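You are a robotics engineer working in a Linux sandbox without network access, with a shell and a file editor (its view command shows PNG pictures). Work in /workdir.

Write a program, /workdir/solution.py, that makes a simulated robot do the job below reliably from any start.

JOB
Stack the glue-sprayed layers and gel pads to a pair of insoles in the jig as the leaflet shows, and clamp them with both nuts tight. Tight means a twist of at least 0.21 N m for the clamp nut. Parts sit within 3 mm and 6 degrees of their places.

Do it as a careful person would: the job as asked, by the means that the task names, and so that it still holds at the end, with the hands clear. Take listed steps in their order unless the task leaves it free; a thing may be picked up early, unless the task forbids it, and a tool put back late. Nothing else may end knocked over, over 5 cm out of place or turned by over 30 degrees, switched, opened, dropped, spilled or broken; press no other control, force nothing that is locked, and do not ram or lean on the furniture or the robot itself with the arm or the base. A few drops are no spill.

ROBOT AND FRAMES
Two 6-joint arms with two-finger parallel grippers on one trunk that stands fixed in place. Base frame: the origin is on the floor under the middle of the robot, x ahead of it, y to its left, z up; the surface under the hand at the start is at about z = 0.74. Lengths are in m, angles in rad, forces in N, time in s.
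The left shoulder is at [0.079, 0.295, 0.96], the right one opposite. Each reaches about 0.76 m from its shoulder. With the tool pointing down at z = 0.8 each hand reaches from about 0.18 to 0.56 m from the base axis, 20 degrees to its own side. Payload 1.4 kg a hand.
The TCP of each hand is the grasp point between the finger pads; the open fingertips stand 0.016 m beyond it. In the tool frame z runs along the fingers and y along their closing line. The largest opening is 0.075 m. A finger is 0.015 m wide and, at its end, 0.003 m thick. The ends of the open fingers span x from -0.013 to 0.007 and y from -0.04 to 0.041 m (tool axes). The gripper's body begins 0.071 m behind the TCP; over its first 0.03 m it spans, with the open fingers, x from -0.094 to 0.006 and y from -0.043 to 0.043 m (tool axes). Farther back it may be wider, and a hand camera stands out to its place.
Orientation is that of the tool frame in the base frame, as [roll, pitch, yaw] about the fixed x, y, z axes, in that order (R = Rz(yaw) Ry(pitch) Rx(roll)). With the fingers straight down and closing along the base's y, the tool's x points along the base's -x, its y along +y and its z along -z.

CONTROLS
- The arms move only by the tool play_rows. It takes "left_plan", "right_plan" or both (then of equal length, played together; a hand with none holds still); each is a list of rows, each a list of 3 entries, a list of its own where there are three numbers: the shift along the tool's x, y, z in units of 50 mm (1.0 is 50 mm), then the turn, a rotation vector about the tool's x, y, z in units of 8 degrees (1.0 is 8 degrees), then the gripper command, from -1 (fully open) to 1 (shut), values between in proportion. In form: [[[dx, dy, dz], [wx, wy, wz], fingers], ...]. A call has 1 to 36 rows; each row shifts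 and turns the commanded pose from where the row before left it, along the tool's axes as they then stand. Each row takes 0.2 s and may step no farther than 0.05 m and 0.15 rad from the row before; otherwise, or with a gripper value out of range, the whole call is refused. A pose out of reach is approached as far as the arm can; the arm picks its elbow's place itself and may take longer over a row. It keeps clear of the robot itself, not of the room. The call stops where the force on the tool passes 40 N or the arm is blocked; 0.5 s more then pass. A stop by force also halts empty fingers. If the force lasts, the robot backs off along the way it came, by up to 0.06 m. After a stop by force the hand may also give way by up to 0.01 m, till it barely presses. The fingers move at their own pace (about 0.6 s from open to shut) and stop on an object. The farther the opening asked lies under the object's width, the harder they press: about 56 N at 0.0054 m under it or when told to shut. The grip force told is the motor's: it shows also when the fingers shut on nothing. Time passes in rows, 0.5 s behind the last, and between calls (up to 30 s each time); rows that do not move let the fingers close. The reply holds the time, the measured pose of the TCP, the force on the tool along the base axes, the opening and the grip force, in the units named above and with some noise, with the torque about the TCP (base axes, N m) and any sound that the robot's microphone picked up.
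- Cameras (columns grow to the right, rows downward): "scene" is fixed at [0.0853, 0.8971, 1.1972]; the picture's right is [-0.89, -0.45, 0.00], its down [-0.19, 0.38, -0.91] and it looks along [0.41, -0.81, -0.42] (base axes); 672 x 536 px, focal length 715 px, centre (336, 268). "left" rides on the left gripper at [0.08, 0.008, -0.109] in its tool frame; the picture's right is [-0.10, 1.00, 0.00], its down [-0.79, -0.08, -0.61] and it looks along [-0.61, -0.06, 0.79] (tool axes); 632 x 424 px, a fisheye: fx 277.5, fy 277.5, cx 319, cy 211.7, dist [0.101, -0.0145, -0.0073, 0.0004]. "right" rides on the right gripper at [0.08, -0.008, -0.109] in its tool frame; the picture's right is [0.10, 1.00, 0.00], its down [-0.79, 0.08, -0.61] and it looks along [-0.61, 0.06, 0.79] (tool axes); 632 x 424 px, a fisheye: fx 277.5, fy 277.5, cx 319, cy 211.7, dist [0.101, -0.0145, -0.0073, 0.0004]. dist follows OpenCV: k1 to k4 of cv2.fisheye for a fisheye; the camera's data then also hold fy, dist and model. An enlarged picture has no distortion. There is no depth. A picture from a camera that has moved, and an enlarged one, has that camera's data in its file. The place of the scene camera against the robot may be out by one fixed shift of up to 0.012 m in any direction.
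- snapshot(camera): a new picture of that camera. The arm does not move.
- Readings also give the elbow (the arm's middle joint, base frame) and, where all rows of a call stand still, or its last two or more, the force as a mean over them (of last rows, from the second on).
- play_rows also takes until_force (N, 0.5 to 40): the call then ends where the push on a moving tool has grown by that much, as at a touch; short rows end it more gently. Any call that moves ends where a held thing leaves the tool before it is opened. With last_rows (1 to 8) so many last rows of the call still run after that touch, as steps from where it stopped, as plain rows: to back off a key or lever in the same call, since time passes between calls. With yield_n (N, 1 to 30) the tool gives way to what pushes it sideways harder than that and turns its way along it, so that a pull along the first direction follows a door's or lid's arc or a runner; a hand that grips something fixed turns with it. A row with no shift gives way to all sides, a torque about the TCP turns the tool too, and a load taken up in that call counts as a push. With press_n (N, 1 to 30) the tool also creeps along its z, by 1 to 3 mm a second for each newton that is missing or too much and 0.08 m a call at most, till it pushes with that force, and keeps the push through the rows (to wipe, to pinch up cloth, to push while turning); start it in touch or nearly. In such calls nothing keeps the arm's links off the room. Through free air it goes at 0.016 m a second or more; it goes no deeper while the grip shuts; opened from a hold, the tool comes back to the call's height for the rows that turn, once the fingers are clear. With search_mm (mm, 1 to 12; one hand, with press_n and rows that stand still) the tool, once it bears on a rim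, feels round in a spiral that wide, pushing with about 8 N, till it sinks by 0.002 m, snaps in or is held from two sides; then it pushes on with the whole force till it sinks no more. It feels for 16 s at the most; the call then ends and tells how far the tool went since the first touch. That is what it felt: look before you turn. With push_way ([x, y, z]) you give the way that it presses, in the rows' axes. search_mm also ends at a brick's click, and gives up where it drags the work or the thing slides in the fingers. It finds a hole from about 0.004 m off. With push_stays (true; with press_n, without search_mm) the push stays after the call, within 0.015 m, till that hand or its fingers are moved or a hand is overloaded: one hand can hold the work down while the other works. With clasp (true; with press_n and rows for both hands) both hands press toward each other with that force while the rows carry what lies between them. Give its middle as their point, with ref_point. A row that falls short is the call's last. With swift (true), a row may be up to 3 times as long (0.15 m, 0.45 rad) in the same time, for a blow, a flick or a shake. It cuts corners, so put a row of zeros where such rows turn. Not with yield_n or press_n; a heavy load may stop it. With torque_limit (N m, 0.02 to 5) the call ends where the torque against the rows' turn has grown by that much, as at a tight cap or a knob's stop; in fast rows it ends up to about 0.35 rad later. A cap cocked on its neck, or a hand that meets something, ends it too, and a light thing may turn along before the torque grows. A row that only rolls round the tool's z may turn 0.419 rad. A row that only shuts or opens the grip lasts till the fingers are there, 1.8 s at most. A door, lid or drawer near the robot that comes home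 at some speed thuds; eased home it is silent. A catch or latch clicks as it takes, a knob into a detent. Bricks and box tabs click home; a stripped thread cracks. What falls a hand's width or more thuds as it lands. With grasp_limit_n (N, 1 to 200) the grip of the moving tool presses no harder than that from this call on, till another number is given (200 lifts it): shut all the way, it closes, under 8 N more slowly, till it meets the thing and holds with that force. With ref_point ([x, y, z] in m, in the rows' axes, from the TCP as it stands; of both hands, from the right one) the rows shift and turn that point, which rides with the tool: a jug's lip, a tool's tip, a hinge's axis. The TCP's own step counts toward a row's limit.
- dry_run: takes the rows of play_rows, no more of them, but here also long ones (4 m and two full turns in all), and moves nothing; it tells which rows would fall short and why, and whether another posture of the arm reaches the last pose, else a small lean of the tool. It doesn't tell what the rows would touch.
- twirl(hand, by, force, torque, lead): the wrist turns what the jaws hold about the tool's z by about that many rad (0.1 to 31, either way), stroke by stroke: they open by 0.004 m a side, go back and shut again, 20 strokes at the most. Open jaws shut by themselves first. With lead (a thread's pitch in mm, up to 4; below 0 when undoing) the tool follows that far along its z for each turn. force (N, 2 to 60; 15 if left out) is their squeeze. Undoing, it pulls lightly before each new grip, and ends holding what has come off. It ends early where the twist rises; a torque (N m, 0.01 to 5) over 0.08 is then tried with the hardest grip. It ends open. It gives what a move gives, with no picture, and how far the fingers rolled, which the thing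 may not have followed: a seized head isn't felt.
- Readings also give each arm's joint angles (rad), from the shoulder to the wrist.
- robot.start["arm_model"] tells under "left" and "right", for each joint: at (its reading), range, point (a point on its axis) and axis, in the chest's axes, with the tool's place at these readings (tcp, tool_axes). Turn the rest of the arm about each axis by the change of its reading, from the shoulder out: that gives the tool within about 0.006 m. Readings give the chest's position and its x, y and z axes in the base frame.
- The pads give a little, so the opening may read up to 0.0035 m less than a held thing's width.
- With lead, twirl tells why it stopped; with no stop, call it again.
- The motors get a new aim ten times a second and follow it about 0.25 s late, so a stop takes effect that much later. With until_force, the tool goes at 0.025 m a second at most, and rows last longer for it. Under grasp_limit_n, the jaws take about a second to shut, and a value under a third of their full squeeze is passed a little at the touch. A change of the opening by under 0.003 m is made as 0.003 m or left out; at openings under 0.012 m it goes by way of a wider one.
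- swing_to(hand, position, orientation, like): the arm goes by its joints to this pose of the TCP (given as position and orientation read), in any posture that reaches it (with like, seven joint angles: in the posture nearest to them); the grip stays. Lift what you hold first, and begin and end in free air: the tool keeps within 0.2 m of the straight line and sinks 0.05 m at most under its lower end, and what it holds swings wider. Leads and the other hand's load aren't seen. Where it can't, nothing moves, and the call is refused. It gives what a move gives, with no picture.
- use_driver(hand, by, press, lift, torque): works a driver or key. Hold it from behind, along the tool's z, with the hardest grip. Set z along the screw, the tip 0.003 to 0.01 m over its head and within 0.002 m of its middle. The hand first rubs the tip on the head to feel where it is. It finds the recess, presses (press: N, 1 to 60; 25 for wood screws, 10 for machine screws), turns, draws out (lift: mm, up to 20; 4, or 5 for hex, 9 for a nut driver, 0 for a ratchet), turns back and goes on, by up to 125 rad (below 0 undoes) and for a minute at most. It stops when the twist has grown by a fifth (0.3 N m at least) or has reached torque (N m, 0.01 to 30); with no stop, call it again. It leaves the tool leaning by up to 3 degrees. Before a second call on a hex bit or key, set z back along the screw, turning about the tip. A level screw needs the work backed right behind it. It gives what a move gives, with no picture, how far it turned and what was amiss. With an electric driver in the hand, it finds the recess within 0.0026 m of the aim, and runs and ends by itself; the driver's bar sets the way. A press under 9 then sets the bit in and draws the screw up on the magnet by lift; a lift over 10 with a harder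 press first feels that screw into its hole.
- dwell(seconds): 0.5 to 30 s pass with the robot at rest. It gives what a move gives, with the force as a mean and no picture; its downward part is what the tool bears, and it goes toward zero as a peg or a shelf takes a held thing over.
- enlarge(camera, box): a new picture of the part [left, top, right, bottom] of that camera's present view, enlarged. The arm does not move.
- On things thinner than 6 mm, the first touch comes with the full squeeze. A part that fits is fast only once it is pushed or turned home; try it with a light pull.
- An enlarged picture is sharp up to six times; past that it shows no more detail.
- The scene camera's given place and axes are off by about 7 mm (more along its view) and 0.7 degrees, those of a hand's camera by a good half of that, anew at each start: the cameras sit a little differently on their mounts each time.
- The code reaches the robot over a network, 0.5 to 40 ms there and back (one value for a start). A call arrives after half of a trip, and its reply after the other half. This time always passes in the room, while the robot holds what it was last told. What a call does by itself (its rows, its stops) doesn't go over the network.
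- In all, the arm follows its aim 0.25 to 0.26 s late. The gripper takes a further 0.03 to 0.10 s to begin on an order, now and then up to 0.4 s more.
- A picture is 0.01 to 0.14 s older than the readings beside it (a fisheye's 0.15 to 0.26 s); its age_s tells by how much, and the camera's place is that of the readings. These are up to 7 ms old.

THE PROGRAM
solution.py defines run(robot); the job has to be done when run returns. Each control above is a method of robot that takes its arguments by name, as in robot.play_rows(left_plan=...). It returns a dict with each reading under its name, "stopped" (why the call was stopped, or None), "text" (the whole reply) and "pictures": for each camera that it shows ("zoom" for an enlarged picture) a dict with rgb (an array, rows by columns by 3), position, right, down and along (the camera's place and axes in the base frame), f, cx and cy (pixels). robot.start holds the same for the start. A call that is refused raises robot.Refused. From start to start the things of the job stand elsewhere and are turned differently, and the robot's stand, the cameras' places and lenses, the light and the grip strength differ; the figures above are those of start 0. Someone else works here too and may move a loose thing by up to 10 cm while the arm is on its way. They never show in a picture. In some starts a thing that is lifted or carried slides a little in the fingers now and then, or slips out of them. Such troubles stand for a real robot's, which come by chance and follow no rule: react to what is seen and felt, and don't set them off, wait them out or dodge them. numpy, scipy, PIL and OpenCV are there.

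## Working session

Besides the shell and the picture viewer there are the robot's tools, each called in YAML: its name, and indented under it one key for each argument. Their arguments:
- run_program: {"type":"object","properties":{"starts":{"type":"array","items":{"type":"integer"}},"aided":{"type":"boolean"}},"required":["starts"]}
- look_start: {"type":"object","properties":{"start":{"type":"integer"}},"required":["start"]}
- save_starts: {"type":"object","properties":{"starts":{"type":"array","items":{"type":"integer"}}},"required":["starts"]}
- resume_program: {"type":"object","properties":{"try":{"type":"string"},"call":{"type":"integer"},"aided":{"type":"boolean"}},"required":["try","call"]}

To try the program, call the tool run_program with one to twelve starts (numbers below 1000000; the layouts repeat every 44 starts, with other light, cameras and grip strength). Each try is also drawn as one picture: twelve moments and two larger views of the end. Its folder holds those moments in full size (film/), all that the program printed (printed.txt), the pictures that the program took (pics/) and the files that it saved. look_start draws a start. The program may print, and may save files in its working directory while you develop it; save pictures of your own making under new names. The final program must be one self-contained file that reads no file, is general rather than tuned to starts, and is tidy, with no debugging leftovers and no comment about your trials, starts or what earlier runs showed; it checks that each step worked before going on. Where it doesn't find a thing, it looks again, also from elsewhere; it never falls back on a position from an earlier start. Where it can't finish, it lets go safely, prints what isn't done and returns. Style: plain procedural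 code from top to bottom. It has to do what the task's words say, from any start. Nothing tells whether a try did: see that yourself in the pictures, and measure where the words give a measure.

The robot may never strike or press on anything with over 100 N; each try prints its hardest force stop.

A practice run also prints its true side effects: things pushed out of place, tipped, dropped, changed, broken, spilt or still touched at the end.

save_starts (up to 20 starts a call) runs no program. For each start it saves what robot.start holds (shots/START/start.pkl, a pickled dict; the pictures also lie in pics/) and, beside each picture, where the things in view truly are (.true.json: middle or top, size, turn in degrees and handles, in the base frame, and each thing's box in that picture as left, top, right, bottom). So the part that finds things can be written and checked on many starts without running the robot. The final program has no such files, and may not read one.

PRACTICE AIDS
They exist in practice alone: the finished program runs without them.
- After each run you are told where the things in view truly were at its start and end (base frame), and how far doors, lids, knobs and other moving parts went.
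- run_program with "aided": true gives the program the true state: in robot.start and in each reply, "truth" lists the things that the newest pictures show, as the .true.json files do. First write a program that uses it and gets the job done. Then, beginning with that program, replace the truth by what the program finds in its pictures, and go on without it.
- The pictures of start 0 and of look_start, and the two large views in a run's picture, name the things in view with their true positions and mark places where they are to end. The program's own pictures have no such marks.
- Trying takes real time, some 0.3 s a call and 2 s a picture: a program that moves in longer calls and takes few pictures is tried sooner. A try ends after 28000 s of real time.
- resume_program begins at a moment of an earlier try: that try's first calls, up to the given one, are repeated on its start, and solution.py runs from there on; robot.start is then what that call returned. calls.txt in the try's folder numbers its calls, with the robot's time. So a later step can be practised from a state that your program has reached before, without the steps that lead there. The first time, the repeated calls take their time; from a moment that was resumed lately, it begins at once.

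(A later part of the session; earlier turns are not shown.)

```bash
cd /workdir; cat src/arm.py src/move.py src/handle.py
```

```text
# ---------------------------------------------------------------- where the arms truly are

ARMS = {}
THINGS = {}
TIP = np.array([0, 0, 15.1 * MM])
TRAIL = np.array([7.8, 25.0, 11.0, 11.5, 12.0, 11.0]) * 1e-3
DROOP = np.array([0.4, -2.7, -3.6, 0.5, 0.0, -0.6]) * 1e-3
WIND_UP = np.array([0.1, 0.045, 0.01, 0.08, 0.17, 0.1])
BACKLASH = np.array([2.8, 0, 0, 0, 0, 0]) * 1e-3
STIFFNESS = np.array([80, 80, 80, 10, 10, 10.0])
WEIGHT = {"block": 0.9, "bar": 1.1, "nut": 0.6}
WRIST_SAG = 0.012
WRIST_LAG = np.array([0, 0, 0, 0.45, 0.45, 0.45])
# Errors of an arm: joint offsets, its mounting against the table, the camera's mounting on the hand.
ERROR_SPREAD = np.r_[[0.01, 0.015, 0.015, 0.035, 0.035, 0.025], [0.02, 0.02, 0.005, 0.01, 0.02, 0.05],
                     [0.004] * 3, [0.006] * 3]


class Unfinished(Exception):
    """A step that can't be completed."""


class Mishap(Exception):
    """An attempt that went wrong and can be made again."""


def new_arm(hand, reply, view):
    """The record of an arm, from a reading and a picture taken at rest."""
    q = read_joints(reply, hand)
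    return {"joints": q, "command": q, "way": np.zeros(6), "adrift": False, "width": 0.075, "opening": 0.075,
            "errors": np.zeros(18), "rest": np.eye(4), "sightings": [], "fingers": (np.zeros(6), np.zeros((6, 6))),
            "lens": view, "mount": inverse(forward(hand, q)[0]) @ view["pose"], "holds": None}


def sag(q):
    return -WRIST_SAG * np.array([0, 0, 0, np.sin(q[1:4].sum()), np.sin(q[4]), 0])


def link_angles(hand):
    """The read joint angles, corrected for what gives between the motors and the links."""
    q = ARMS[hand]["joints"]
    lag = ARMS[hand]["command"] - q
    return q + sag(q) - WIND_UP * lag - BACKLASH * np.tanh(lag / 0.003)


def arm_stand(hand):
    return displaced(frame(ARM_BASE[hand]), ARMS[hand]["errors"][6:12]) @ frame(-ARM_BASE[hand])


def camera_mount(hand):
    return displaced(ARMS[hand]["mount"], ARMS[hand]["errors"][12:])


def modelled_tool(hand, angles):
    return arm_stand(hand) @ forward(hand, angles + ARMS[hand]["errors"][:6])[0]


def tool_pose(hand):
    return ARMS[hand]["rest"] @ modelled_tool(hand, link_angles(hand))


def joints_for(hand, pose, margin=0.05):
    """The joint readings at which the tool truly stands at the pose, or None."""
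    q = solve_arm(hand, inverse(ARMS[hand]["rest"] @ arm_stand(hand)) @ pose, margin)
    if q is None:
        return None
    q = q - ARMS[hand]["errors"][:6] - sag(q)
    return q if np.all(q > JOINT_LOW + margin) and np.all(q < JOINT_HIGH - margin) else None


def reached_by(hand, pose):
    q = joints_for(hand, pose, 0.025)
    if q is None:
        raise Mishap(f"the {hand} hand doesn't reach {np.round(pose[:3, 3], 3)}")
    return q


def calibrate(hand):
    """Fits the arm's errors to the camera poses that its pictures have shown."""
    arm = ARMS[hand]
    seen_mount, sureness = arm["fingers"]
    noise = np.array([0.4 * MM] * 3 + [0.0012] * 3)
    for scale in (1000, 30, 5, 3):
        H, g = np.diag(ERROR_SPREAD ** -2), -arm["errors"] / ERROR_SPREAD ** 2
        H[12:, 12:] += sureness
        g[12:] += sureness @ (seen_mount - arm["errors"][12:])
        for angles, seen in arm["sightings"]:
            tool, J = forward(hand, angles + arm["errors"][:6])
            tool = arm_stand(hand) @ tool
            camera = tool @ camera_mount(hand)
            A = np.hstack([lever(camera[:3, 3] - tool[:3, 3]) @ J, lever(camera[:3, 3] - ARM_BASE[hand]),
                           np.kron(np.eye(2), tool[:3, :3])]) / noise[:, None]
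            miss = difference(seen, camera) / noise
            weight = 1 / (1 + np.mean(miss ** 2) / scale ** 2)
            H += weight * A.T @ A
            g += weight * A.T @ miss
        arm["errors"] = arm["errors"] + np.linalg.solve(H, g)
    arm["rest"] = np.eye(4)


# ---------------------------------------------------------------- moving

def kind_of(name):
    return name.split()[-1]


def carried_by(name):
    """The thing and all that rests on it."""
    return [name] + [n for other in THINGS if THINGS[other]["on"] == name for n in carried_by(other)]


def shift_thing(name, motion):
    for each in carried_by(name):
        THINGS[each]["pose"] = motion @ THINGS[each]["pose"]


def note_joints(hand, q):
    arm = ARMS[hand]
    arm["joints"] = q
    if arm["holds"]:
        THINGS[arm["holds"]]["pose"] = tool_pose(hand) @ arm["grip"]


def note_reply(reply):
    for hand in HANDS:
        ARMS[hand]["width"] = reply[hand + "_gripper_width"]
        note_joints(hand, read_joints(reply, hand))
    return reply


def way_length(hand, a, b, parts=1):
    """How far (m) the tool goes between two sets of joint angles; a turn counts as the way of a point 0.33 m out."""
    poses = [forward(hand, q)[0] for q in np.linspace(a, b, parts + 1)]
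    steps = np.array([difference(B, A) for A, B in zip(poses, poses[1:])]).reshape(-1, 2, 3)
    return parts * np.max(np.linalg.norm(steps, axis=2) * [1, 0.333])


def rows_between(hand, a, b, swift=False):
    """Joint commands from a to b in as few rows as are allowed."""
    return list(np.linspace(a, b, 2 + int(way_length(hand, a, b) / (0.144 if swift else 0.048)))[1:])


def eased(hand, a, b, pace):
    """Joint angles from a to b, at most pace (m) apart, slowing down so that the arm doesn't swing past b."""
    length = way_length(hand, a, b, 5)
    for count in range(1, 400):
        k = np.minimum(np.arange(count), 9)
        steps = np.minimum(pace, np.minimum(0.006 * 2.5 ** k, 0.0015 * 2.0 ** k[::-1]))
        if steps.sum() >= length:
            break
    return [a + share * (b - a) for share in np.cumsum(steps)[:-1] / steps.sum()] + [b]


def trail(q):
    """How far friction keeps each joint behind its command; it grows with the weight that the joint bears."""
    reach = 0.264 * np.sin(q[1]) + 0.2 * np.cos(q[1] + q[2] - 0.24) - 0.055 * np.sin(q[1:4].sum())
    return TRAIL + [0, 0.063 * (reach - 0.376), 0, 0.01 * (abs(np.sin(q[1:4].sum())) - 0.26), 0, 0]


def give(hand, q, force):
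    """How far the joints give where the fingertips push with the force (N, base axes)."""
    T, J = forward(hand, q)
    return (lever(T[:3, :3] @ TIP) @ J)[:3].T @ force / STIFFNESS


def at_rest(hand, q):
    """The command that leaves the joints at q, in the middle of their friction."""
    weight = WEIGHT.get(kind_of(ARMS[hand]["holds"] or "nothing"), 0)
    return q + DROOP + give(hand, q, [0, 0, weight])


def lead(hand, path, loads=None, swift=False):
    """Joint commands under which the joints follow the path in spite of their friction and the slow wrist."""
    path = np.array([path[0], *path, path[-1], path[-1]])
    way, commands = np.zeros(6), [ARMS[hand]["command"]]
    for before, q, after, load in zip(path, path[1:], path[2:], loads or 0 * path):
        step = np.where(np.any(q != before), q - before, after - q)
        way = np.where(step == 0, way, np.sign(step))
        aim = at_rest(hand, q) + load + way * trail(q) + WRIST_LAG * (after - before) / 2
        commands += rows_between(hand, commands[-1], aim, swift)
    ARMS[hand]["way"] = way
    return commands[1:]


def plan(hand, stops):
    """Joint commands through the stops, (pose, m per row) each."""
    path = [link_angles(hand)]
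    if any(np.linalg.norm((pose - tool_pose(hand))[:3, 3]) > 0.1 for pose, _ in stops):
        ARMS[hand]["rest"] = np.eye(4)
    for pose, pace in stops:
        goal = reached_by(hand, pose)
        goal = np.where(np.abs(goal - path[-1]) < 0.001, path[-1], goal)
        path += path[-1:] * (len(path) > 1) + eased(hand, path[-1], goal, pace)
    return lead(hand, path)


def play(robot, commands, **options):
    """Plays joint commands for one hand or both."""
    count = max(len(each) for each in commands.values())
    plans = {}
    for hand, each in commands.items():
        poses = [forward(hand, q)[0] for q in [ARMS[hand]["command"], *each] + each[-1:] * (count - len(each))]
        steps = [inverse(A) @ B for A, B in zip(poses, poses[1:])]
        fingers = float(np.clip(1 - ARMS[hand]["opening"] / 0.0375, -1, 1))
        plans[hand] = [[(T[:3, 3] / 0.05).round(9).tolist(), (turn_vector(T[:3, :3]) / (8 * DEG)).round(9).tolist(),
                        fingers] for T in steps]
        ARMS[hand]["command"] = each[-1]
    for first in range(0, count, 36):
        reply = robot.play_rows(**{hand + "_plan": rows[first:first + 36] for hand, rows in plans.items()}, **options)
        note_reply(reply)
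        if reply["stopped"] or "out of reach" in reply["text"]:
            for hand, arm in ARMS.items():
                arm.update(adrift=True, command=arm["joints" if hand in commands else "command"])
            raise Mishap(reply["stopped"] or "the arm fell short of a pose")
    return reply


def move_hands(robot, ways, **options):
    return play(robot, {hand: plan(hand, stops) for hand, stops in ways.items()}, **options)


def move(robot, hand, *stops, **options):
    return move_hands(robot, {hand: stops}, **options)


def nudge(robot, hand, goal, rows=1):
    """A short move that goes on from the present command, and so keeps what that is off by."""
    arm, q = ARMS[hand], link_angles(hand)
    step = reached_by(hand, goal) - q
    way = np.where(np.abs(step) < 0.0012, arm["way"], np.sign(step))
    start = arm["command"] + 0.9 * (way - arm["way"]) * trail(q)
    commands = rows_between(hand, arm["command"], start + step / rows)
    arm["way"] = way
    return play(robot, {hand: commands + [start + step * min(k / rows, 1) for k in range(2, rows + 3)]})


def bearing(hand, steps):
    """Joint commands through the steps, (pose, force in base axes) each, with the fingertips pushing that hard."""
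    path = [link_angles(hand)] + [reached_by(hand, pose) for pose, _ in steps]
    loads = [give(hand, q, force) for q, (_, force) in zip(path[1:], steps)]
    return lead(hand, path, loads[:1] + loads + loads[-1:])


def bear(robot, hand, steps):
    return play(robot, {hand: bearing(hand, steps)})


def set_fingers(robot, hand, opening, **options):
    """Moves the fingers while the arm rests on its friction."""
    ARMS[hand].update(opening=opening, way=np.zeros(6))
    commands = rows_between(hand, ARMS[hand]["command"], at_rest(hand, link_angles(hand)))
    return play(robot, {hand: commands + commands[-1:] * 3}, **options)


def swing(robot, hand, q):
    """Sets the arm's command anew, by its joints."""
    T = forward(hand, q)[0]
    reply = robot.swing_to(hand=hand, position=T[:3, 3].tolist(),
                           orientation=Rotation.from_matrix(T[:3, :3]).as_euler("xyz").tolist())
    ARMS[hand].update(command=q, adrift=False)
    note_reply(reply)


# ---------------------------------------------------------------- getting about

def radial(hand, place):
    """The heading from the arm's base to the place."""
    return np.arctan2(*(place - ARM_BASE[hand])[1::-1])


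def heading_of(tool):
    return np.arctan2(-tool[0, 1], tool[1, 1])


def aloft(hand, pose):
    """The pose, raised to the height at which the hand and its load clear all on the table."""
    return in_reach(hand, raised(pose, max(0, TABLE + 0.086 - apply(pose, TIP)[2])))


def rise(robot, hand):
    """Lifts the hand clear of the work and, after a stopped call, sets its command anew."""
    if ARMS[hand]["adrift"]:
        try:
            swing(robot, hand, at_rest(hand, link_angles(hand)))
        except robot.Refused:
            move(robot, hand, (aloft(hand, tool_pose(hand)), EASY))
            move(robot, hand, (aloft(hand, frame((0.02, 0.05 * SIDE[hand], 0)) @ tool_pose(hand)), EASY))
            swing(robot, hand, at_rest(hand, link_angles(hand)))
    if apply(tool_pose(hand), TIP)[2] < TABLE + 0.08:
        move(robot, hand, (aloft(hand, tool_pose(hand)), EASY))


def travel(robot, hand, goal):
    """Goes up, across and down to the goal."""
    rise(robot, hand)
    move(robot, hand, (aloft(hand, goal), FAST), (goal, EASY))


def stand_by(robot, hand):
    """Takes the hand back over its tray, out of the other's way."""
    goal = survey_pose(hand, -0.15, 0, 0.13, 0, 10)
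    if np.linalg.norm((goal - tool_pose(hand))[:3, 3]) > 0.03:
        travel(robot, hand, goal)


def miss(hand, goal):
    """How far (mm) the fingertips are from their goal: ahead, along the closing line and upward."""
    return (apply(tool_pose(hand), TIP) - apply(goal, TIP)) @ turn((0, 0, heading_of(goal))) / MM


def settle(robot, hand, goal, tolerance):
    """Nudges the fingertips until they are within about the tolerance (mm) of the goal."""
    for k in range(7):
        if np.all(np.abs(miss(hand, goal)) < np.multiply(tolerance, 1 + 0.1 * k)):
            break
        nudge(robot, hand, goal)
    LOG('settled', k, miss(hand, goal))


# ---------------------------------------------------------------- picking up and letting go

TIP_HALF = 5.5 * MM
WAIST = (-34, -3.5, 9.5)
# The opening read in the grip (mm), the room added for going down round the thing (mm) and the squeeze (N).
GRIPS = {"board": (48.3, 12, 10), "foam": (48.3, 12, 10), "cover": (48.3, 12, 10), "block": (47.5, 18, 40),
         "heel": (27.2, 13, 15), "arch": (15.2, 13, 15), "ball": (31.2, 13, 15), "toe": (19.2, 13, 15),
         "bar": (21, 15, 25), "nut": (28, 15, 30)}


def tips_at(place, tilt):
    """The tool pose with the fingertips' middle over the place, their lowest corner level with it."""
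    lean = frame((0, 0, TIP_HALF * abs(np.sin(tilt))), pointing(0, tilt))
    return place @ lean @ frame(-TIP)


def pitched(pose, x, angle):
    """The pose with its far end raised by turning it about its own point x."""
    return pose @ frame((x, 0, 0), turn((0, -angle, 0))) @ frame((-x, 0, 0))


def offset(name, pose):
    """Shift (mm) and turn (degrees) of a thing from a pose, in the axes of that pose."""
    return difference(inverse(pose) @ THINGS[name]["pose"], np.eye(4)) / loose(MM, DEG)


def reaches(hand, poses):
    """Whether the hand gets to these poses from above."""
    return all(joints_for(hand, raised(pose, dz), 0.07) is not None for pose in poses for dz in (0, 0.05))


def choose_grasp(hand, name, places, goals):
    """The least tilted tool pose, at one of the places in the thing's frame, that can bring it to the goals.

    Also returns the twist that the closing fingers have to give the thing where the wrist doesn't turn far enough.
    """
    for angle in np.array([0, 6, -6, 12, -12, 18, -18]) * DEG:
        for tilt in np.arange(0, 48, 2) * DEG:
            for place in places:
                twist, grasp = place @ flat(0, 0, 0, angle) @ inverse(place), tips_at(place, tilt)
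                if reaches(hand, [pose @ grasp for pose in [THINGS[name]["pose"] @ twist, *goals]]):
                    LOG('grasp', name, tilt / DEG, angle / DEG)
                    return grasp, twist
    raise Mishap(f"the {hand} hand can't reach the {name} and its place")


def feels(hand, name):
    return abs(ARMS[hand]["width"] / MM - GRIPS[kind_of(name)][0]) < (2.5 if is_small(name) else 5)


def confirm(robot, hand, name):
    """Measures where a lying thing is, and loses it if it has been moved away."""
    spread = lying(2 * MM, 1e-6 if kind_of(name) in ("heel", "ball", "toe") else 0.03)
    view = look(robot, hand, {name: spread})
    refit(view, name, THINGS[name]["pose"], 6 * spread * (spread > 1e-5), spread)
    LOG('BEFORE', name, view["seen"][name])
    if not shows(view, name):
        lose(name)
        raise Mishap(f"the {name} isn't where it was")


def pick(robot, hand, name, grasp, twist=np.eye(4)):
    """Takes a thing, with the tool at the grasp (a pose in the thing's frame)."""
    arm, thing = ARMS[hand], THINGS[name]
    width, room, squeeze = GRIPS[kind_of(name)]
    arm["opening"] = (width + room) * MM
    travel(robot, hand, raised(thing["pose"] @ twist @ grasp, thing["shape"]["slabs"][0]["z"][1] + 0.012))
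    confirm(robot, hand, name)
    move(robot, hand, (thing["pose"] @ twist @ grasp, SLOW))
    settle(robot, hand, thing["pose"] @ twist @ grasp, (1.5, 1.6, 0.8) if is_small(name) else (4, 2.5, 1.5))
    set_fingers(robot, hand, 0, grasp_limit_n=squeeze)
    LOG('GRIP', name, arm["width"] * 1000)
    if not feels(hand, name):
        set_fingers(robot, hand, (width + room) * MM)
        lose(name)
        raise Mishap(f"the fingers missed the {name}")
    grip = inverse(tool_pose(hand)) @ thing["pose"] @ twist
    arm.update(holds=name, grasp=grasp, grip=frame((0, -apply(grip @ grasp, TIP)[1], 0)) @ grip)
    thing.update({"on": hand, "taken from": thing["pose"] @ twist})


def holding_at(hand, pose):
    """The tool pose that puts the held thing at the pose."""
    return pose @ inverse(ARMS[hand]["grip"])


def square_up(hand):
    """Keeps of a held thing's turn in the grip only what the two flat fingers leave free."""
    arm = ARMS[hand]
    top = np.array([0, 0, THINGS[arm["holds"]]["shape"]["slabs"][0]["z"][1]])
    kept = turn_vector((arm["grasp"] @ arm["grip"])[:3, :3]) * [kind_of(arm["holds"]) in PAD_SIZE, 1, 0]
    arm["grip"] = frame(apply(arm["grip"], top), arm["grasp"][:3, :3].T @ turn(kept)) @ frame(-top)
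    note_joints(hand, arm["joints"])


def check_load(robot, hand, beside=None):
    """Measures how the held thing sits in the fingers, also where it has slid in them."""
    arm, name = ARMS[hand], ARMS[hand]["holds"]
    pad = kind_of(name) in PAD_SIZE
    grip, spread = arm["grip"], loose(1 * MM, 0.06) if pad else loose(2 * MM, 0.03)
    view = look(robot, hand, {name: spread, **(beside or {})}, zoom=middle_of(name) if pad else None)
    if not shows(view, name, 0.9 if pad else 0.7):
        pivot = tool_pose(hand) @ frame(0.8 * TIP)
        guesses, THINGS[name]["pose"] = [THINGS[name]["pose"]], tool_pose(hand) @ grip
        for extent in ([0.003, 0.001, 0.002, 0.05, 0.08, 0.03], [0.012, 0.002, 0.006, 0.1, 0.3, 0.1]):
            guesses.append(search([view], THINGS, [name], pivot, extent, 3000)[0] @ THINGS[name]["pose"])
        view["seen"][name] = (view["seen"][name][0], best_fit(view, name, guesses, spread, (7, 4, 3)))
        trust_view(view)
    if is_small(name) or name == "bar":
        square_up(hand)
    LOG('LOAD', name, view["seen"][name], difference(arm["grip"] @ arm["grasp"] @ frame(TIP), frame(TIP)) / loose(MM, DEG), arm["width"] * 1000)
    if not (feels(hand, name) and shows(view, name, 0.45)):
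        raise Mishap(f"the {name} doesn't sit right in the fingers")
    return view


def let_go(robot, hand, support=None, room=8):
    name = ARMS[hand]["holds"]
    THINGS[name]["on"], ARMS[hand]["holds"] = support, None
    set_fingers(robot, hand, min(ARMS[hand]["width"] + room * MM, 0.075))


def put_down(robot, hand, pose):
    """Sets the held thing down on the table or a tray."""
    name = ARMS[hand]["holds"]
    travel(robot, hand, holding_at(hand, raised(pose, 0.02)))
    check_load(robot, hand)
    move(robot, hand, (holding_at(hand, raised(pose, -1 * MM)), SLOW))
    LOG('PUT', name, offset(name, pose))
    let_go(robot, hand, room=14)
    THINGS[name]["pose"] = frame(np.r_[THINGS[name]["pose"][:2, 3], pose[2, 3]], pose[:3, :3])


def put_back(robot, hand):
    """Lets go of the held thing where it was taken."""
    name = ARMS[hand]["holds"]
    travel(robot, hand, raised(THINGS[name]["taken from"] @ ARMS[hand]["grasp"], 2 * MM))
    let_go(robot, hand, room=14)
    lose(name)
```

```bash
cd /workdir; cat src/find.py src/look.py; cat devlog.py; cat exp/t.py
```

```text
# ---------------------------------------------------------------- finding loose things

# What sets each kind off from its surroundings: weights of the logarithms of red, green and blue.
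TINT = {"board": (1.2, -1, 0), "foam": (-0.6, 1, 0), "cover": (-1, -0.3, 0.9), "block": (1, 0, -0.7),
        "heel": (-1, 0, 1), "arch": (1, -1.4, 0.4), "ball": (1, 0, -1), "toe": (-0.7, 1, -0.3),
        "bar": (1, -1.6, 0.6), "nut": (-0.6, 1.6, -1)}
CELL = 2 * MM


def is_small(name):
    return kind_of(name) in (*PAD_SIZE, "nut")


def middle_of(name):
    return apply(THINGS[name]["pose"], (0, 0, np.mean(THINGS[name]["shape"]["slabs"][0]["z"])))


def lean_of(name):
    return np.arccos(np.clip(THINGS[name]["pose"][2, 2], -1, 1))


def shows(view, name, share=0.55):
    return view["seen"][name][0] > 12 and view["seen"][name][1] > share


def lose(name):
    """Takes a thing out of the model until it is found again, near where it last was."""
    if "sought at" not in THINGS[name]:
        THINGS[name].update({"sought at": middle_of(name), "pose": frame((-1, 0, 0)), "on": None})


def refit(view, name, pivot, extent, spread):
    """Seeks a thing that the view doesn't show well within the extent round its pose."""
    if not shows(view, name, 0.7):
        shift_thing(name, search([view], THINGS, [name], pivot, extent, 3000)[0])
        view["seen"].update(fit([view], THINGS, [name], {name: spread}, STEADY / 100)[0])
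        trust_view(view)


def best_fit(view, name, guesses, spread, reaches):
    """Fits a thing from each of the guesses and keeps the best; returns the share of its edges that is matched."""
    thing, results = THINGS[name], []
    for thing["pose"] in guesses:
        count, share = fit([view], THINGS, [name], {name: spread}, STEADY / 1000, reaches)[0][name]
        results.append(((share - 0.7) * count, share, thing["pose"]))
    _, share, thing["pose"] = max(results, key=lambda result: result[0])
    return share


def colour_seeds(view, name, middle, half, count):
    """(Contrast, place, yaw) of the spots within half (m, x and y) of the middle that have the thing's colour and outline."""
    outline = THINGS[name]["shape"]["slabs"][0]
    border = int(np.linalg.norm(outline["points"], axis=1).max() / CELL) + 6
    nx, ny = (np.array(half) / CELL).astype(int) + border
    grid = np.dstack([*np.mgrid[-nx:nx + 1, -ny:ny + 1] * CELL + np.reshape(middle[:2], (2, 1, 1)),
                      np.full((2 * nx + 1, 2 * ny + 1), TABLE + 0.016)])
    pixels = project(view, grid)
    twins = [THINGS[other] for other in THINGS if kind_of(other) == kind_of(name)]
    eye = view["pose"][:3, 3]
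    taken = hidden(eye + 1.2 * (grid.reshape(-1, 3) - eye), eye, twins).reshape(grid.shape[:2])
    usable = (sample(view["free"], pixels) > 250) & (cv2.dilate(taken.astype(np.uint8), np.ones((3, 3))) == 0)
    if not usable.any():
        return []
    tint = np.log(sample(view["smooth"], pixels) + 12) @ np.float32(TINT[kind_of(name)])
    tint[~usable] = np.median(tint[usable])
    wider = cv2.getStructuringElement(cv2.MORPH_ELLIPSE, (int(np.ptp(outline["points"][:, 1]) / CELL) + 10,) * 2)
    tint = cv2.morphologyEx(cv2.GaussianBlur(tint, (0, 0), 1), cv2.MORPH_TOPHAT, wider) * usable
    patch = np.dstack(np.mgrid[-border:border + 1, -border:border + 1]) * CELL
    yaws, scores = np.arange(0, 2 * np.pi, 4 / border), []
    for yaw in yaws:
        inside = (depth_inside(outline, patch @ turn((0, 0, yaw))[:2, :2]) > 0).astype(np.float32)
        ring = cv2.dilate(inside, np.ones((9, 9))) - cv2.dilate(inside, np.ones((3, 3)))
        scores.append(cv2.filter2D(tint, -1, inside / inside.sum() - ring / ring.sum())[border:-border, border:-border])
    best, seeds = np.max(scores, 0), []
    for _ in range(count):
        i, j = np.unravel_index(best.argmax(), best.shape)
        yaw = yaws[np.argmax([score[i, j] for score in scores])]
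        seeds.append((float(best[i, j]), grid[i + border, j + border], yaw))
        cv2.ellipse(best, (int(j), int(i)), (min(border, 18), border), -yaw / DEG, 0, 360, -1, -1)
    return seeds


def best_match(views, name, guesses, spread, tries):
    """Sets the thing to the pose, near one of the guesses, that fits the views best; returns how well it fits."""
    thing, results = THINGS[name], []
    middle = frame((0, 0, thing["shape"]["slabs"][0]["z"][1] * 0.7))
    others = {other: THINGS[other] for other in THINGS if kind_of(other) == "nut" or other == name}
    for share, keep in ((1, 4), (0.4, 2), (0.15, 1)):
        results = []
        for thing["pose"] in guesses:
            motion, score = search(views, others, [name], thing["pose"] @ middle, np.multiply(spread, share), tries)
            results.append((score, motion @ thing["pose"]))
        results.sort(key=lambda result: -result[0])
        guesses = [pose for _, pose in results[:keep]]
    thing["pose"] = guesses[0]
    return results[0][0]


def guesses_at(name, middle, yaw):
    """Poses in which a thing with its middle about there may lie; a nut may also be tipped to any side."""
    if kind_of(name) != "nut":
        return [flat(*middle + [0, 0, dz * MM], yaw) for dz in (-14, -4, 6)]
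    turns = [(0, 0), (0, 180)] + [(way, tip) for tip in (45, 90, 130) for way in range(0, 360, 45)]
    return [frame(middle, turn((0, 0, way * DEG)) @ turn((0, tip * DEG, 0))) @ frame((0, 0, -HEAD_MIDDLE))
            for way, tip in turns]


def crossing(views, points):
    """The point nearest to the sight lines from the views through the points."""
    eyes = [view["pose"][:3, 3] for view in views]
    across = [np.eye(3) - np.outer(unit(point - eye), unit(point - eye)) for point, eye in zip(points, eyes)]
    return np.linalg.solve(sum(across), sum(A @ eye for A, eye in zip(across, eyes)))


def ground_under(name):
    """The heights at which the thing may rest where it is: on the table, or on other things."""
    heights = [TABLE]
    for other, thing in THINGS.items():
        part = thing["shape"]["slabs"][0]
        if other != name and depth_inside(part, apply(inverse(thing["pose"]), middle_of(name))[:2]) > 0:
            tops = {"tray": (TRAY_TOP, RAIL_TOP), "jig": (PLATE_TOP,)}.get(kind_of(other), (part["z"][1] / MM,))
            heights += [thing["pose"][2, 3] + top * MM for top in tops]
    return np.array(heights)


def is_mistaken(view, name):
    """Whether the thing, as now placed, would just cover another loose thing in the view."""
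    def sight_lines(each):
        half, top = 0 if is_small(each) else 0.09, THINGS[each]["shape"]["slabs"][0]["z"][1]
        return unit(apply(THINGS[each]["pose"], [(-half, 0, top), (half, 0, top)]) - view["pose"][:3, 3])

    return any(np.abs(sight_lines(other) - sight_lines(name)).max() < 0.025
               for other in THINGS if other not in [name, *carried_by("jig")])


def examine(robot, hand, name, place):
    """Looks at the place from two sides, and finds how the thing would lie there; returns how well that fits."""
    small, thing, views, seeds = is_small(name), THINGS[name], [], []
    for side in (-35, 35):
        heading = radial(hand, place) + side * DEG
        travel(robot, hand, in_reach(hand, tool_at(place + [0, 0, 0.085 if small else 0.14], heading, 0)))
        view = look(robot, hand)
        seeds += colour_seeds(view, name, place, (0.03, 0.03), 1)
        if len(seeds) == len(views):
            return 0
        views.append(take_view(robot, hand, seeds[-1][1], 110, wait=0) if small else view)
    middle = crossing(views, [seed[1] for seed in seeds])
    middle[2] = np.clip(middle[2], TABLE + 0.008, TABLE + 0.07)
    spread = [0.007, 0.007, 0.007, 0.4, 0.4, 0.27] if small else [0.02, 0.01, 0.008, 0.2, 0.12, 0.1]
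    best_match(views, name, guesses_at(name, middle, max(seeds, key=lambda seed: seed[0])[2]), spread, 600)
    for view in views:
        fit([view], THINGS, [name], {}, STEADY, (8, 5, 3))
    score = best_match(views, name, [thing["pose"]], np.multiply(spread, 0.4), 600)
    count, share = fit(views, THINGS, [name], {name: loose(2 * MM, 0.1)}, STEADY / 100, (8, 5, 3, 3))[0][name]
    LOG('EXAMINE', name, [s[0] for s in seeds], (middle - middle_of(name)) * 1000, score, count, share, (thing["pose"][:3, 3] - [0, 0, TABLE]) * 1000, 'lean', lean_of(name) / DEG, yaw_of(thing["pose"]) / DEG)
    SHOW(views[-1])
    if lean_of(name) < 30 * DEG:
        leaning, top = thing["pose"], np.array([0, 0, thing["shape"]["slabs"][0]["z"][1]])
        level = best_match(views, name, [flat(*apply(leaning, top) - top, yaw_of(leaning))], np.multiply(spread, (1, 1, 1, 0, 0, 1)), 1500)
        drop = thing["pose"][2, 3] - ground_under(name)
        LOG('level', level, drop * 1000)
        if level < score - 0.08 and leaning[2, 2] < np.cos((7 if small else 2) * DEG):
            thing["pose"] = leaning
        elif np.abs(drop).min() < 4 * MM or drop[0] < 0:
            thing["pose"] = raised(thing["pose"], -drop[np.abs(drop).argmin()])
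        score = max(score, level)
    return score if count > 40 and not is_mistaken(views[0], name) else 0


def likely_places(view, name, station, expected):
    """The two spots in the view that look most like the thing, in colour and outline."""
    places, nowhere = [], THINGS[name]["pose"]
    for contrast, place, yaw in colour_seeds(view, name, station, (0.16, 0.16), 10 if is_small(name) else 5):
        if contrast > 0.05:
            outline = best_match([view], name, [flat(*place - [0, 0, 0.01], yaw)], [0.012, 0.008, 0.008, 0, 0, 0.1], 400)
            LOG('seed', name, contrast, outline, place[:2] * 1000, is_mistaken(view, name))
            if not is_mistaken(view, name):
                places.append((np.log(contrast) + 3 * outline - 4 * np.linalg.norm((place - expected)[:2]), place))
    THINGS[name]["pose"] = nowhere
    return [place for _, place in sorted(places, key=lambda each: -each[0])[:2]]


def locate(robot, hand, name):
    """Seeks a lost thing from several stations, round where it was last and on the way that it was carried."""
    thing = THINGS[name]
    if "sought at" not in thing:
        return
    last, nowhere = thing["sought at"], thing["pose"]
    first = thing.get("taken from", frame(last))[:3, 3]
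    spots = [last, first, (first + last) / 2] if np.linalg.norm((first - last)[:2]) > 0.08 else [last]
    ARMS[hand]["opening"] = 0.02
    stations = ((0, 0, 0), (0, 0.09, -40), (0, -0.09, 40), (-0.1, 0, 0), (0.08, 0, 60), (0.08, 0, -60))
    for number, (x, y, heading) in enumerate(stations):
        for spot in spots:
            station = np.array([spot[0] + x, spot[1] + y, TABLE + 0.17])
            travel(robot, hand, in_reach(hand, tool_at(station, radial(hand, station) + heading * DEG, 0)))
            for place in likely_places(look(robot, hand), name, station, spot):
                if examine(robot, hand, name, place) > 0.7 - 0.03 * number:
                    del thing["sought at"]
                    return
                thing["pose"] = nowhere
    raise Unfinished(f"the {name} isn't found")


# ---------------------------------------------------------------- fitting things to pictures

def lying(shift, turning):
    """The spread of a pose that lies flat."""
    return np.array([shift, shift, 1e-6, 1e-6, 1e-6, turning])


def loose(shift, turning):
    return np.array([shift] * 3 + [turning] * 3)


def move_camera(views, motion):
    """Moves the views' common camera, and with it what its hand holds."""
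    for each in views + [thing for thing in THINGS.values() if thing["on"] == views[0]["hand"]]:
        each["pose"] = motion @ each["pose"]


def fit(views, things, names, free, camera, reaches=(5, 3)):
    """Adjusts the views' common camera and the free things, within their spreads, to the named things' edges.

    Returns for each thing how many of its edge samples are in sight and the share of them that is matched,
    and the information matrix of the camera's pose.
    """
    spread = np.concatenate([camera, *free.values()])
    total = np.zeros(len(spread))
    held = [name for name in things if things[name]["on"] == views[0]["hand"]]
    groups = {name: carried_by(name) for name in free}
    for turn_number, reach in enumerate(reaches):
        if turn_number % 2 == 0:
            edges = [(view, name, rows) for view in views
                     for name, rows in visible_edges(view, things, names).items() if len(rows)]
        if not edges:
            return {name: (0, 0.0) for name in names}, np.zeros((6, 6))
        eye = views[0]["pose"]
        blocks, offsets = [], []
        for view, name, rows in edges:
            points, gradient, offset, noise = measure(view, things[name]["pose"], rows, reach)
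            movers = [(-1.0 * (name not in held), eye)] + [(name in groups[n], things[n]["pose"]) for n in free]
            blocks.append(np.hstack([sign * np.hstack([gradient, np.cross(points - T[:3, 3], gradient)])
                                     for sign, T in movers]) / noise[:, None])
            offsets.append(np.nan_to_num(offset / noise, nan=1e4))
        A, b, step = np.vstack(blocks), np.concatenate(offsets), np.zeros(len(spread))
        for k in range(7):
            weighted = A.T / (1 + ((b - A @ step) / max(1, reach * 0.65 ** k)) ** 2) ** 2
            step = np.linalg.solve(weighted @ A + np.diag(spread ** -2), weighted @ b - total / spread ** 2)
        total += step
        for name, own in zip(free, step[6:].reshape(-1, 6)):
            shift_thing(name, displaced(things[name]["pose"], own) @ inverse(things[name]["pose"]))
        move_camera(views, displaced(eye, step[:6]) @ inverse(eye))
    owner = np.concatenate([[name] * len(rows) for _, name, rows in edges])
    matched = np.abs(b - A @ step) < 1.5
    counts = {name: int(np.sum(owner == name)) for name in names}
    return ({name: (count, matched[owner == name].sum() / max(count, 1)) for name, count in counts.items()},
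            (weighted @ A)[:6, :6])


def take_view(robot, hand, at=None, size=160, margin=3, wait=0.4):
    """A picture by the hand's camera, with its true pose as far as known; with at, enlarged round that point."""
    arm = ARMS[hand]
    time.sleep(wait)
    if at is None:
        view = make_view(robot.snapshot(camera=hand)["pictures"][hand])
    else:
        wide = {**arm["lens"], "pose": tool_pose(hand) @ camera_mount(hand)}
        corner = np.clip(project(wide, at) - size / 2, 0, wide["size"] - size).astype(int)
        view = make_view(robot.enlarge(camera=hand, box=np.r_[corner, corner + size].tolist())["pictures"]["zoom"])
    read, J = forward(hand, arm["joints"])
    note_joints(hand, arm["joints"] + np.linalg.solve(J, difference(view["pose"] @ inverse(arm["mount"]), read)))
    view.update(hand=hand, pose=tool_pose(hand) @ camera_mount(hand))
    prepare(view)
    if margin:
        mask_hand(view, tool_pose(hand), arm["width"], margin if at is None else 2 * margin)
    return view


def trust_view(view):
    """Takes the tool's place, and that of what it holds, from a fitted view."""
    hand = view["hand"]
    tool = view["pose"] @ inverse(camera_mount(hand))
    ARMS[hand]["rest"] = tool @ inverse(modelled_tool(hand, link_angles(hand)))
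    if ARMS[hand]["holds"]:
        ARMS[hand]["grip"] = inverse(tool) @ THINGS[ARMS[hand]["holds"]]["pose"]


def learn_arm(view):
    ARMS[view["hand"]]["sightings"].append((link_angles(view["hand"]), view["pose"]))
    calibrate(view["hand"])


def learn_fingers(robot, hand):
    """Measures how the camera sits on the hand from the outlines of the fingers."""
    arm = ARMS[hand]
    view = take_view(robot, hand, apply(tool_pose(hand), (0, 0, -0.015)), 230, margin=0, wait=0)
    view["pose"] = camera_mount(hand)
    fingers = {"fingers": {"shape": fingers_shape(arm["width"]), "pose": np.eye(4), "on": None}}
    for spread in (12 * MM, 3 * MM):
        view["pose"] = inverse(search([view], fingers, ["fingers"], np.eye(4), loose(spread, 0))[0]) @ view["pose"]
    seen, sureness = fit([view], fingers, ["fingers"], {}, loose(4 * MM, 0.008), (8, 5, 3, 3))
    LOG('fingers', hand, seen, difference(view["pose"], arm["mount"]) * 1000)
    if seen["fingers"][1] < 0.6:
        return False
    sureness = np.linalg.inv(np.linalg.inv(sureness) + np.diag(loose(0.1 * MM, 0.0005) ** 2))
    before, sure_before = arm["fingers"]
    both = sure_before @ before + sureness @ difference(view["pose"], arm["mount"])
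    arm["fingers"] = (np.linalg.solve(sure_before + sureness, both), sure_before + sureness)
    calibrate(hand)
    return True
import pickle,os,sys
np.set_printoptions(precision=2,suppress=True,linewidth=190)
_T0=time.time()
def _fmt(a):
    if isinstance(a,list): return "("+" ".join(_fmt(x) for x in a)+")"
    if isinstance(a,np.ndarray) and a.ndim==1: return '['+' '.join('%.1f'%x if abs(x)<100 else '%.0f'%x for x in a)+']'
    if isinstance(a,dict): return ' '.join(f"{k.replace('left ','L').replace('right ','R')}:{_fmt(v)}" for k,v in a.items() if not (isinstance(v,tuple) and len(v)==2 and np.isscalar(v[0]) and v[0]==0))
    if isinstance(a,tuple): return '/'.join(_fmt(x) for x in a)
    if isinstance(a,(float,np.floating)): return '%.2f'%a
    return str(a)
def LOG(*a): print(*[_fmt(x) for x in a],flush=True)
_N={'calls':0,'clock':0}
def overlay(v,names=None,scale=1):
    m=cv2.resize((255*(v['rgb']/255)**0.75).astype('u1'),None,fx=scale,fy=scale,interpolation=cv2.INTER_CUBIC)
    fr=cv2.resize(v['free'],None,fx=scale,fy=scale,interpolation=cv2.INTER_NEAREST);m[fr==0,2]=np.clip(m[fr==0,2].astype(int)+30,0,255)
    for n,rows in visible_edges(v,THINGS,names or list(THINGS)).items():
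        for p in project(v,apply(THINGS[n]['pose'],rows[:,:3])):
            x,y=np.round((p+0.5)*scale-0.5).astype(int);k=1+(scale>1 or v['dist'] is None)
            m[y:y+k,x:x+k]=(0,255,0)
    return m
def _state():
    return ARMS,{n:{k:x for k,x in t.items() if k!='shape'} for n,t in THINGS.items()}
def SHOW(v):
    os.makedirs('st',exist_ok=True)
    pickle.dump((_state(),{k:x for k,x in v.items() if k not in('smooth','distances')}),open('st/v%03d.pkl'%_N['calls'],'wb'))
def CHECK(tag=''):
    os.makedirs('st',exist_ok=True)
    pickle.dump((_state(),None),open('st/c%03d.pkl'%_N['calls'],'wb'));LOG('=== checkpoint',tag,'clock',_N['clock'],'real %.0f cpu %.0f'%(time.time()-_T0,time.process_time()))
def _shape(n):
    if n=='jig': return jig_shape()
    if n=='bar': return bar_shape()
    if 'nut' in n: return nut_shape()
    s,k=n.split();return tray_shape(SIDE[s]) if k=='tray' else part_shape(k,SIDE[s])
def RESTORE(f):
    (a,t),v=pickle.load(open(f,'rb'));ARMS.clear();ARMS.update(a);THINGS.clear()
    for n in t: THINGS[n]={**t[n],'shape':_shape(n)}
    for x in THINGS.values():
        if np.ndim(x.get('taken from'))==1: x['taken from']=frame(x['taken from'])
    _N['calls']=int(os.path.basename(f)[1:-4])
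    if v: fr=v['free'];prepare(v);v['free']=fr
    return v
def LOG(*a): print('[%d]'%_N['calls'],*[_fmt(x) for x in a],flush=True,file=open('log.txt','a') if '/runs/' in os.getcwd() else sys.stdout)
class Counted:
    def __init__(s,r): s._r=r;s.start=r.start;s.Refused=r.Refused;s.spent={}
    def __getattr__(s,n):
        def f(**k):
            t=time.time();r=getattr(s._r,n)(**k);_N['calls']+=1;_N['clock']=r.get('clock',_N['clock'])
            a=s.spent.setdefault(n,[0,0]);a[0]+=1;a[1]+=time.time()-t
            odd=[l for l in r['text'].split('\n') if not l.startswith(('clock','left_','right_','chest','left joints','right joints')) and 'so far' not in l]
            if odd and n not in('snapshot','enlarge'): LOG('SAID',odd)
            if r.get('truth'): _N['truth']=r['truth']
            return r
        return f

def TRUTH(n):
    t=_N.get('truth')
    if not t: return
    if isinstance(t,dict): t=[x for v in t.values() for x in (v['things'] if isinstance(v,dict) else v)] if 'things' not in t else t['things']
    c=[x for x in t if kind_of(n) in x['name']]
    if c:
        x=min(c,key=lambda x:np.linalg.norm(np.array(x['centre'])-middle_of(n)));LOG('   truth',n,str(x['centre']),x.get('tilt'))
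def RESUME(robot,f):
    robot=Counted(robot);RESTORE('/workdir/runs/'+f);return robot
_run=run
_do=do
def TRUE_ALL(tag):
    t=_N.get('truth')
    if not t: return
    try:
        if isinstance(t,dict): t=[x for v in t.values() for x in (v['things'] if isinstance(v,dict) else v)] if 'things' not in t else t['things']
        j=[x for x in t if 'jig' in x['name']]
        if not j: return
        j=j[0];R=turn((0,0,(j['yaw']+90)*DEG));out={}
        for x in t:
            d=(np.array(x['centre'])-j['centre'])@R*1000
            if abs(d[0])<120 and abs(d[1])<110 and x is not j and 'jig' not in x['name']:
                out[x['name'].replace('-foot','').replace(' gel pad','').replace(' fibre','').replace(' cut-out','').replace(' layer','').replace(' top','').replace(' press','')+'%+d'%np.sign(d[1])]='%.1f,%.1f,%d,%.0f,%s'%(d[0],d[1],x['centre'][2]*1000-740+.5,x.get('yaw',0)-j['yaw'],x.get('tilt'))
        LOG('TRUE',tag,str(j['centre']),j['yaw'],' | '.join(k+' '+v for k,v in out.items()))
    except Exception as e: LOG('TRUE failed',repr(e))
def do(robot,step,hand,name):
    _do(robot,step,hand,name);TRUE_ALL(name)
def run(robot):
    _run(Counted(robot));CHECK('end')
```

```bash
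cd /workdir; sed -n 285,332p src/steps.py; cat src/survey.py
```

```text
    return tool_at(THINGS["jig"]["pose"][:3, 3] + [-0.08, 0.16 * SIDE[hand], 0.1], -SIDE[hand] * 10 * DEG)


def watch_bar(robot, hand, view):
    """Measures the held bar with the other hand's camera too: its own looks along it and can't tell its ends."""
    arm, bar = ARMS[hand], THINGS["bar"]
    views = [look(robot, OTHER[hand]), view]
    shift_thing("bar", search(views[:1], THINGS, ["bar"], bar["pose"], [0.012, 0.002, 0.002, 0, 0.02, 0])[0])
    views[1]["free"][views[1]["size"][1] // 2:] = 0
    seen = fit(views, THINGS, ["bar"], {"bar": loose(2 * MM, 0.02)}, STEADY / 100)[0]
    LOG('WATCH', seen, difference(inverse(tool_pose(hand)) @ bar["pose"], arm["grip"]) / loose(MM, DEG))
    SHOW(views[0])
    arm["grip"] = inverse(tool_pose(hand)) @ bar["pose"]
    square_up(hand)


def wiggle_down(robot, hand, goal):
    """Wiggles the held bar or nut, where it catches on a stud's top or shoulder, down to the goal."""
    name = ARMS[hand]["holds"]
    pattern = [(1, 0, 0), (-1, 0, 0), (0, 1, 0), (0, -1, 0), (0.5, 0, 1), (-0.5, 0, -1), (0, 0, 0)]
    ways = np.vstack([np.linspace(a, b, 4)[1:] for a, b in zip([(0, 0, 0)] + pattern, pattern)])
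    for size in (1, 1.5, 2, 1.5):
        height = offset(name, goal)[2]
        if height < 2 or (size == 2 and height > 20):
            break
        bear(robot, hand, [(holding_at(hand, goal @ flat(x * MM, y * MM, max(height - 0.35 * k, 0) * MM, yaw * 0.01)),
                            goal[:3, :3] @ [0.5 * x, 0.5 * y, -0.7]) for k, (x, y, yaw) in enumerate(size * ways)])
        LOG('wiggle', offset(name, goal))
    off = offset(name, goal)
    if np.hypot(*off[:2]) > 3.5 or off[2] > 3.5:
        raise Mishap(f"the {name} hasn't gone down over the stud")


def slip_on(robot, hand, top, turned, bore, lean, depth):
    """Puts the held thing's bore over a stud: leaning, it catches the stud's rim, and is righted while it bears on it."""
    name = ARMS[hand]["holds"]

    def pose(ahead, height, pitch):
        return holding_at(hand, pitched(top @ frame((ahead * MM, 0, height * MM)), -bore / 2 * MM, pitch * DEG) @ turned)

    travel(robot, hand, pose(-3.5, 12, lean))
    for height in (12, 3):
        if height < 12:
            move(robot, hand, (pose(-3.5, height, lean), SLOW))
        view = check_load(robot, hand)
        if name == "bar":
            watch_bar(robot, hand, view)
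    stand_by(robot, OTHER[hand])


# ---------------------------------------------------------------- the survey

FAST, EASY, SLOW = 0.04, 0.02, 0.008
STEADY, ROUGH = loose(1.0 * MM, 0.003), loose(2.0 * MM, 0.008)


def tool_at(position, heading=0.0, tilt=0.0):
    return frame(position, pointing(heading, tilt))


def add_tray(side):
    """Enters a tray with its parts, in the middle of the region where it is sought."""
    sign, tray = SIDE[side], side + " tray"
    THINGS[tray] = {"shape": tray_shape(sign), "pose": flat(0.59, 0.31 * sign, TABLE), "on": None}
    for kind in THICK:
        THINGS[f"{side} {kind}"] = {"shape": part_shape(kind, sign), "on": tray,
                                    "pose": THINGS[tray]["pose"] @ tray_place(kind, sign)}


def find_tray(view, side):
    """Finds a tray in a view whose camera is only roughly known, and levels the camera by it."""
    tray, reported = side + " tray", view["pose"]
    for _ in range(4):
        add_tray(side)
        names, view["pose"] = carried_by(tray), reported
        for spread, tries in (([0.17, 0.15, 0.01, 0.04, 0.04, 0.12], 9000), ([0.02, 0.02, 0.02, 0.07, 0.07, 0.06], 1500)):
            pivot = THINGS[tray]["pose"] @ frame((-0.07, 0, 0))
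            shift_thing(tray, search([view], THINGS, names, pivot, spread, tries)[0])
        found = THINGS[tray]["pose"]
        level = displaced(reported, np.r_[0, 0, 0, np.cross(found[:3, 2], (0, 0, 1))]) @ inverse(reported) @ found
        motion = flat(*level[:2, 3], TABLE, yaw_of(level)) @ inverse(found)
        shift_thing(tray, motion)
        view["pose"] = motion @ view["pose"]
        seen = fit([view], THINGS, names, {}, loose(0.02, 0.1), (8, 5, 3, 3))[0]
        LOG('tray', side, seen)
        if sum(count > 15 and share > 0.75 for count, share in seen.values()) >= 5:
            return True
    return False


def find_jig(view, middle):
    """Finds the jig near the middle, whichever way round it stands."""
    THINGS["jig"] = {"shape": jig_shape(), "on": None}
    best = (0, flat(*middle, TABLE))
    for attempt, quarter in enumerate((0, 2, 1, 3, 0, 2, 1, 3)):
        THINGS["jig"]["pose"] = flat(*middle, TABLE, quarter * np.pi / 2)
        for spread, tries in (([0.06, 0.04, 0, 0, 0, 0.15], 1500), ([0.008, 0.008, 0, 0, 0, 0.04], 300)):
            shift_thing("jig", search([view], THINGS, ["jig"], THINGS["jig"]["pose"], spread, tries)[0])
        count, share = fit([view], THINGS, ["jig"], {"jig": lying(0.01, 0.1)}, STEADY / 100)[0]["jig"]
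        LOG('jig', quarter, count, share)
        if count > 100 and share > best[0]:
            best = (share, THINGS["jig"]["pose"])
        if best[0] > (0.85 if attempt < 3 else 0.75):
            break
    THINGS["jig"]["pose"] = best[1]
    return best[0] > 0.65


def in_reach(hand, pose):
    """The pose, drawn toward the middle of the arm's range as far as is needed to reach it."""
    inward = (ARM_BASE[hand] - pose[:3, 3]) * [1, 1, 0]
    inward = unit(inward) * np.sign(np.linalg.norm(inward) - 0.33)
    for way in np.arange(0, 0.3, 0.01):
        if joints_for(hand, frame(way * inward) @ pose, 0.07) is not None:
            return frame(way * inward) @ pose
    raise Unfinished(f"the {hand} hand can't get near {np.round(pose[:3, 3], 3)}")


def in_view(seen):
    return sum(count for count, _ in seen.values())


def matched(seen):
    """The share of all edge samples in sight that a fit has matched."""
    counts, shares = np.transpose([(1, 0), *seen.values()])
    return counts @ shares / counts.sum()


def find_camera(view, names, spread):
    """Finds the camera's true pose from things whose places are known."""
    for share in (1, 0.3):
        motion = search([view], THINGS, names, frame(view["pose"][:3, 3]), spread * share, int(2500 * share))[0]
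        move_camera([view], inverse(motion))
    seen = fit([view], THINGS, names, {}, spread, (8, 5, 3, 3))[0]
    LOG('camera', view["hand"], matched(seen), difference(view["pose"], tool_pose(view["hand"]) @ camera_mount(view["hand"])) * 1000)
    return in_view(seen) > 200 and matched(seen) > 0.6


def survey_pose(hand, x, y, z, heading, tilt):
    place = apply(THINGS[hand + " tray"]["pose"], (x, y * SIDE[hand], z))
    return in_reach(hand, tool_at(place, heading * SIDE[hand] * DEG, tilt * DEG))


def survey(robot):
    """Finds the trays and the jig, and calibrates both arms and their cameras against them."""
    reply = robot.dwell(seconds=1.5)
    for hand in HANDS:
        ARMS[hand] = new_arm(hand, reply, make_view(robot.snapshot(camera=hand)["pictures"][hand]))
    for hand in HANDS:
        for x, y in ((0.43, 0.29), (0.47, 0.2), (0.4, 0.38)):
            swing(robot, hand, solve_arm(hand, tool_at((x, y * SIDE[hand], 0.95), 0, 18 * DEG)))
            view = take_view(robot, hand, margin=14)
            if find_tray(view, hand):
                break
        else:
            raise Unfinished(f"the {hand} tray isn't found")
        learn_arm(view)
    move_hands(robot, {hand: [(survey_pose(hand, -0.11, -0.16, 0.15, -30, 20), FAST)] for hand in HANDS})
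    jig = None
    for hand in HANDS:
        learn_fingers(robot, hand)
        view, tray = take_view(robot, hand, wait=0), hand + " tray"
        find_camera(view, carried_by(tray), loose(0.012, 0.04))
        if not find_jig(view, THINGS[tray]["pose"][:2, 3] - (0.026, 0.311 * SIDE[hand])):
            raise Unfinished("the jig isn't found")
        if jig is not None:
            motion = jig @ inverse(THINGS["jig"]["pose"])
            shift_thing(tray, motion)
            shift_thing("jig", motion)
            view["pose"] = motion @ view["pose"]
            ARMS[hand]["sightings"] = [(angles, motion @ pose) for angles, pose in ARMS[hand]["sightings"]]
        jig = THINGS["jig"]["pose"]
        learn_arm(view)
        SHOW(view)
    for number, place in enumerate([(-0.06, -0.13, 0.11, -10, 30), (-0.08, 0.06, 0.13, -75, 10),
                                    (-0.1, -0.02, 0.13, 60, 0), (-0.18, -0.14, 0.14, 0, -5)]):
        for hand in HANDS:
            ARMS[hand]["opening"] = 0.035
        move_hands(robot, {hand: [(survey_pose(hand, *place), FAST)] for hand in HANDS})
        time.sleep(0.6)
        for hand in HANDS:
            if number == 0:
                learn_fingers(robot, hand)
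            view = take_view(robot, hand, wait=0)
            if find_camera(view, carried_by(hand + " tray") + ["jig"], loose(0.01, 0.03)):
                learn_arm(view)
            SHOW(view)
    LOG('errors', {hand: ARMS[hand]["errors"] * 1000 for hand in HANDS})


def follow(view, base):
    """Seeks the jig or a tray, with all that is on it, where the view doesn't show it in its place."""
    names, was = carried_by(base), THINGS[base]["pose"]
    for extent, tries in (([0.015, 0.015, 0, 0, 0, 0.08], 1000), ([0.11, 0.11, 0, 0, 0, 0.4], 15000)):
        for spread in ((extent, tries), ([0.006, 0.006, 0, 0, 0, 0.04], 300)):
            shift_thing(base, search([view], THINGS, names, THINGS[base]["pose"], *spread)[0])
        seen = fit([view], THINGS, names, {base: lying(0.005, 0.05)}, STEADY)[0]
        LOG('FOLLOW', base, in_view(seen), matched(seen), offset(base, was))
        if in_view(seen) > 150 and matched(seen) > 0.7 and seen[base][1] > 0.6:
            if np.linalg.norm(difference(THINGS[base]["pose"], was) / loose(0.01, 0.1)) > 1:
                raise Mishap(f"the {base} has moved")
            return
        shift_thing(base, was @ inverse(THINGS[base]["pose"]))


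def look(robot, hand, free=None, zoom=None):
    """Takes a picture (with zoom, also an enlarged one round that point) and fits the camera and the free things."""
    ARMS[hand]["rest"] = np.eye(4)
    view, free = take_view(robot, hand), free or {}
    before = tool_pose(hand)
    known = [name for name in THINGS if np.linalg.norm((THINGS[name]["pose"] - tool_pose(hand))[:2, 3]) < 0.4
             and THINGS[name]["on"] not in HANDS and name not in free]
    expected = view["pose"]
    seen = fit([view], THINGS, known, {}, ROUGH, (7, 4))[0]
    if matched(seen) < 0.55:
        move_camera([view], expected @ inverse(view["pose"]))
        if not find_camera(view, known, 2 * ROUGH):
            move_camera([view], expected @ inverse(view["pose"]))
        seen = fit([view], THINGS, known, {}, ROUGH / 3, (4,))[0]
    for base in ("jig", hand + " tray"):
        group = {name: seen[name] for name in carried_by(base) if name in seen}
        if in_view(group) > 150 and matched(group) < 0.45 and base in seen and seen[base][1] < 0.55:
            follow(view, base)
            seen = fit([view], THINGS, known, {}, ROUGH / 3, (4,))[0]
    known = [name for name in known if seen[name][1] > 0.4]
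    free = {**({"jig": lying(0.5 * MM, 0.003)} if "jig" in known else {}), **free}
    names = list(dict.fromkeys(known + list(free))) or ["jig"]
    view["seen"] = fit([view], THINGS, names, free, ROUGH / 2, (7, 4, 3))[0]
    trust_view(view)
    LOG('look', hand, difference(tool_pose(hand), before) * 1000, view["seen"], 'ODD', {n: s for n, s in seen.items() if n not in known})
    SHOW(view)
    if zoom is not None:
        wide, view = view, take_view(robot, hand, zoom, wait=0)
        view["seen"] = fit([view, wide], THINGS, names, free, ROUGH / 2, (8, 5, 3))[0]
        trust_view(view)
        LOG('look zoom', hand, difference(tool_pose(hand), before) * 1000, view["seen"])
        SHOW(view)
    return view
```

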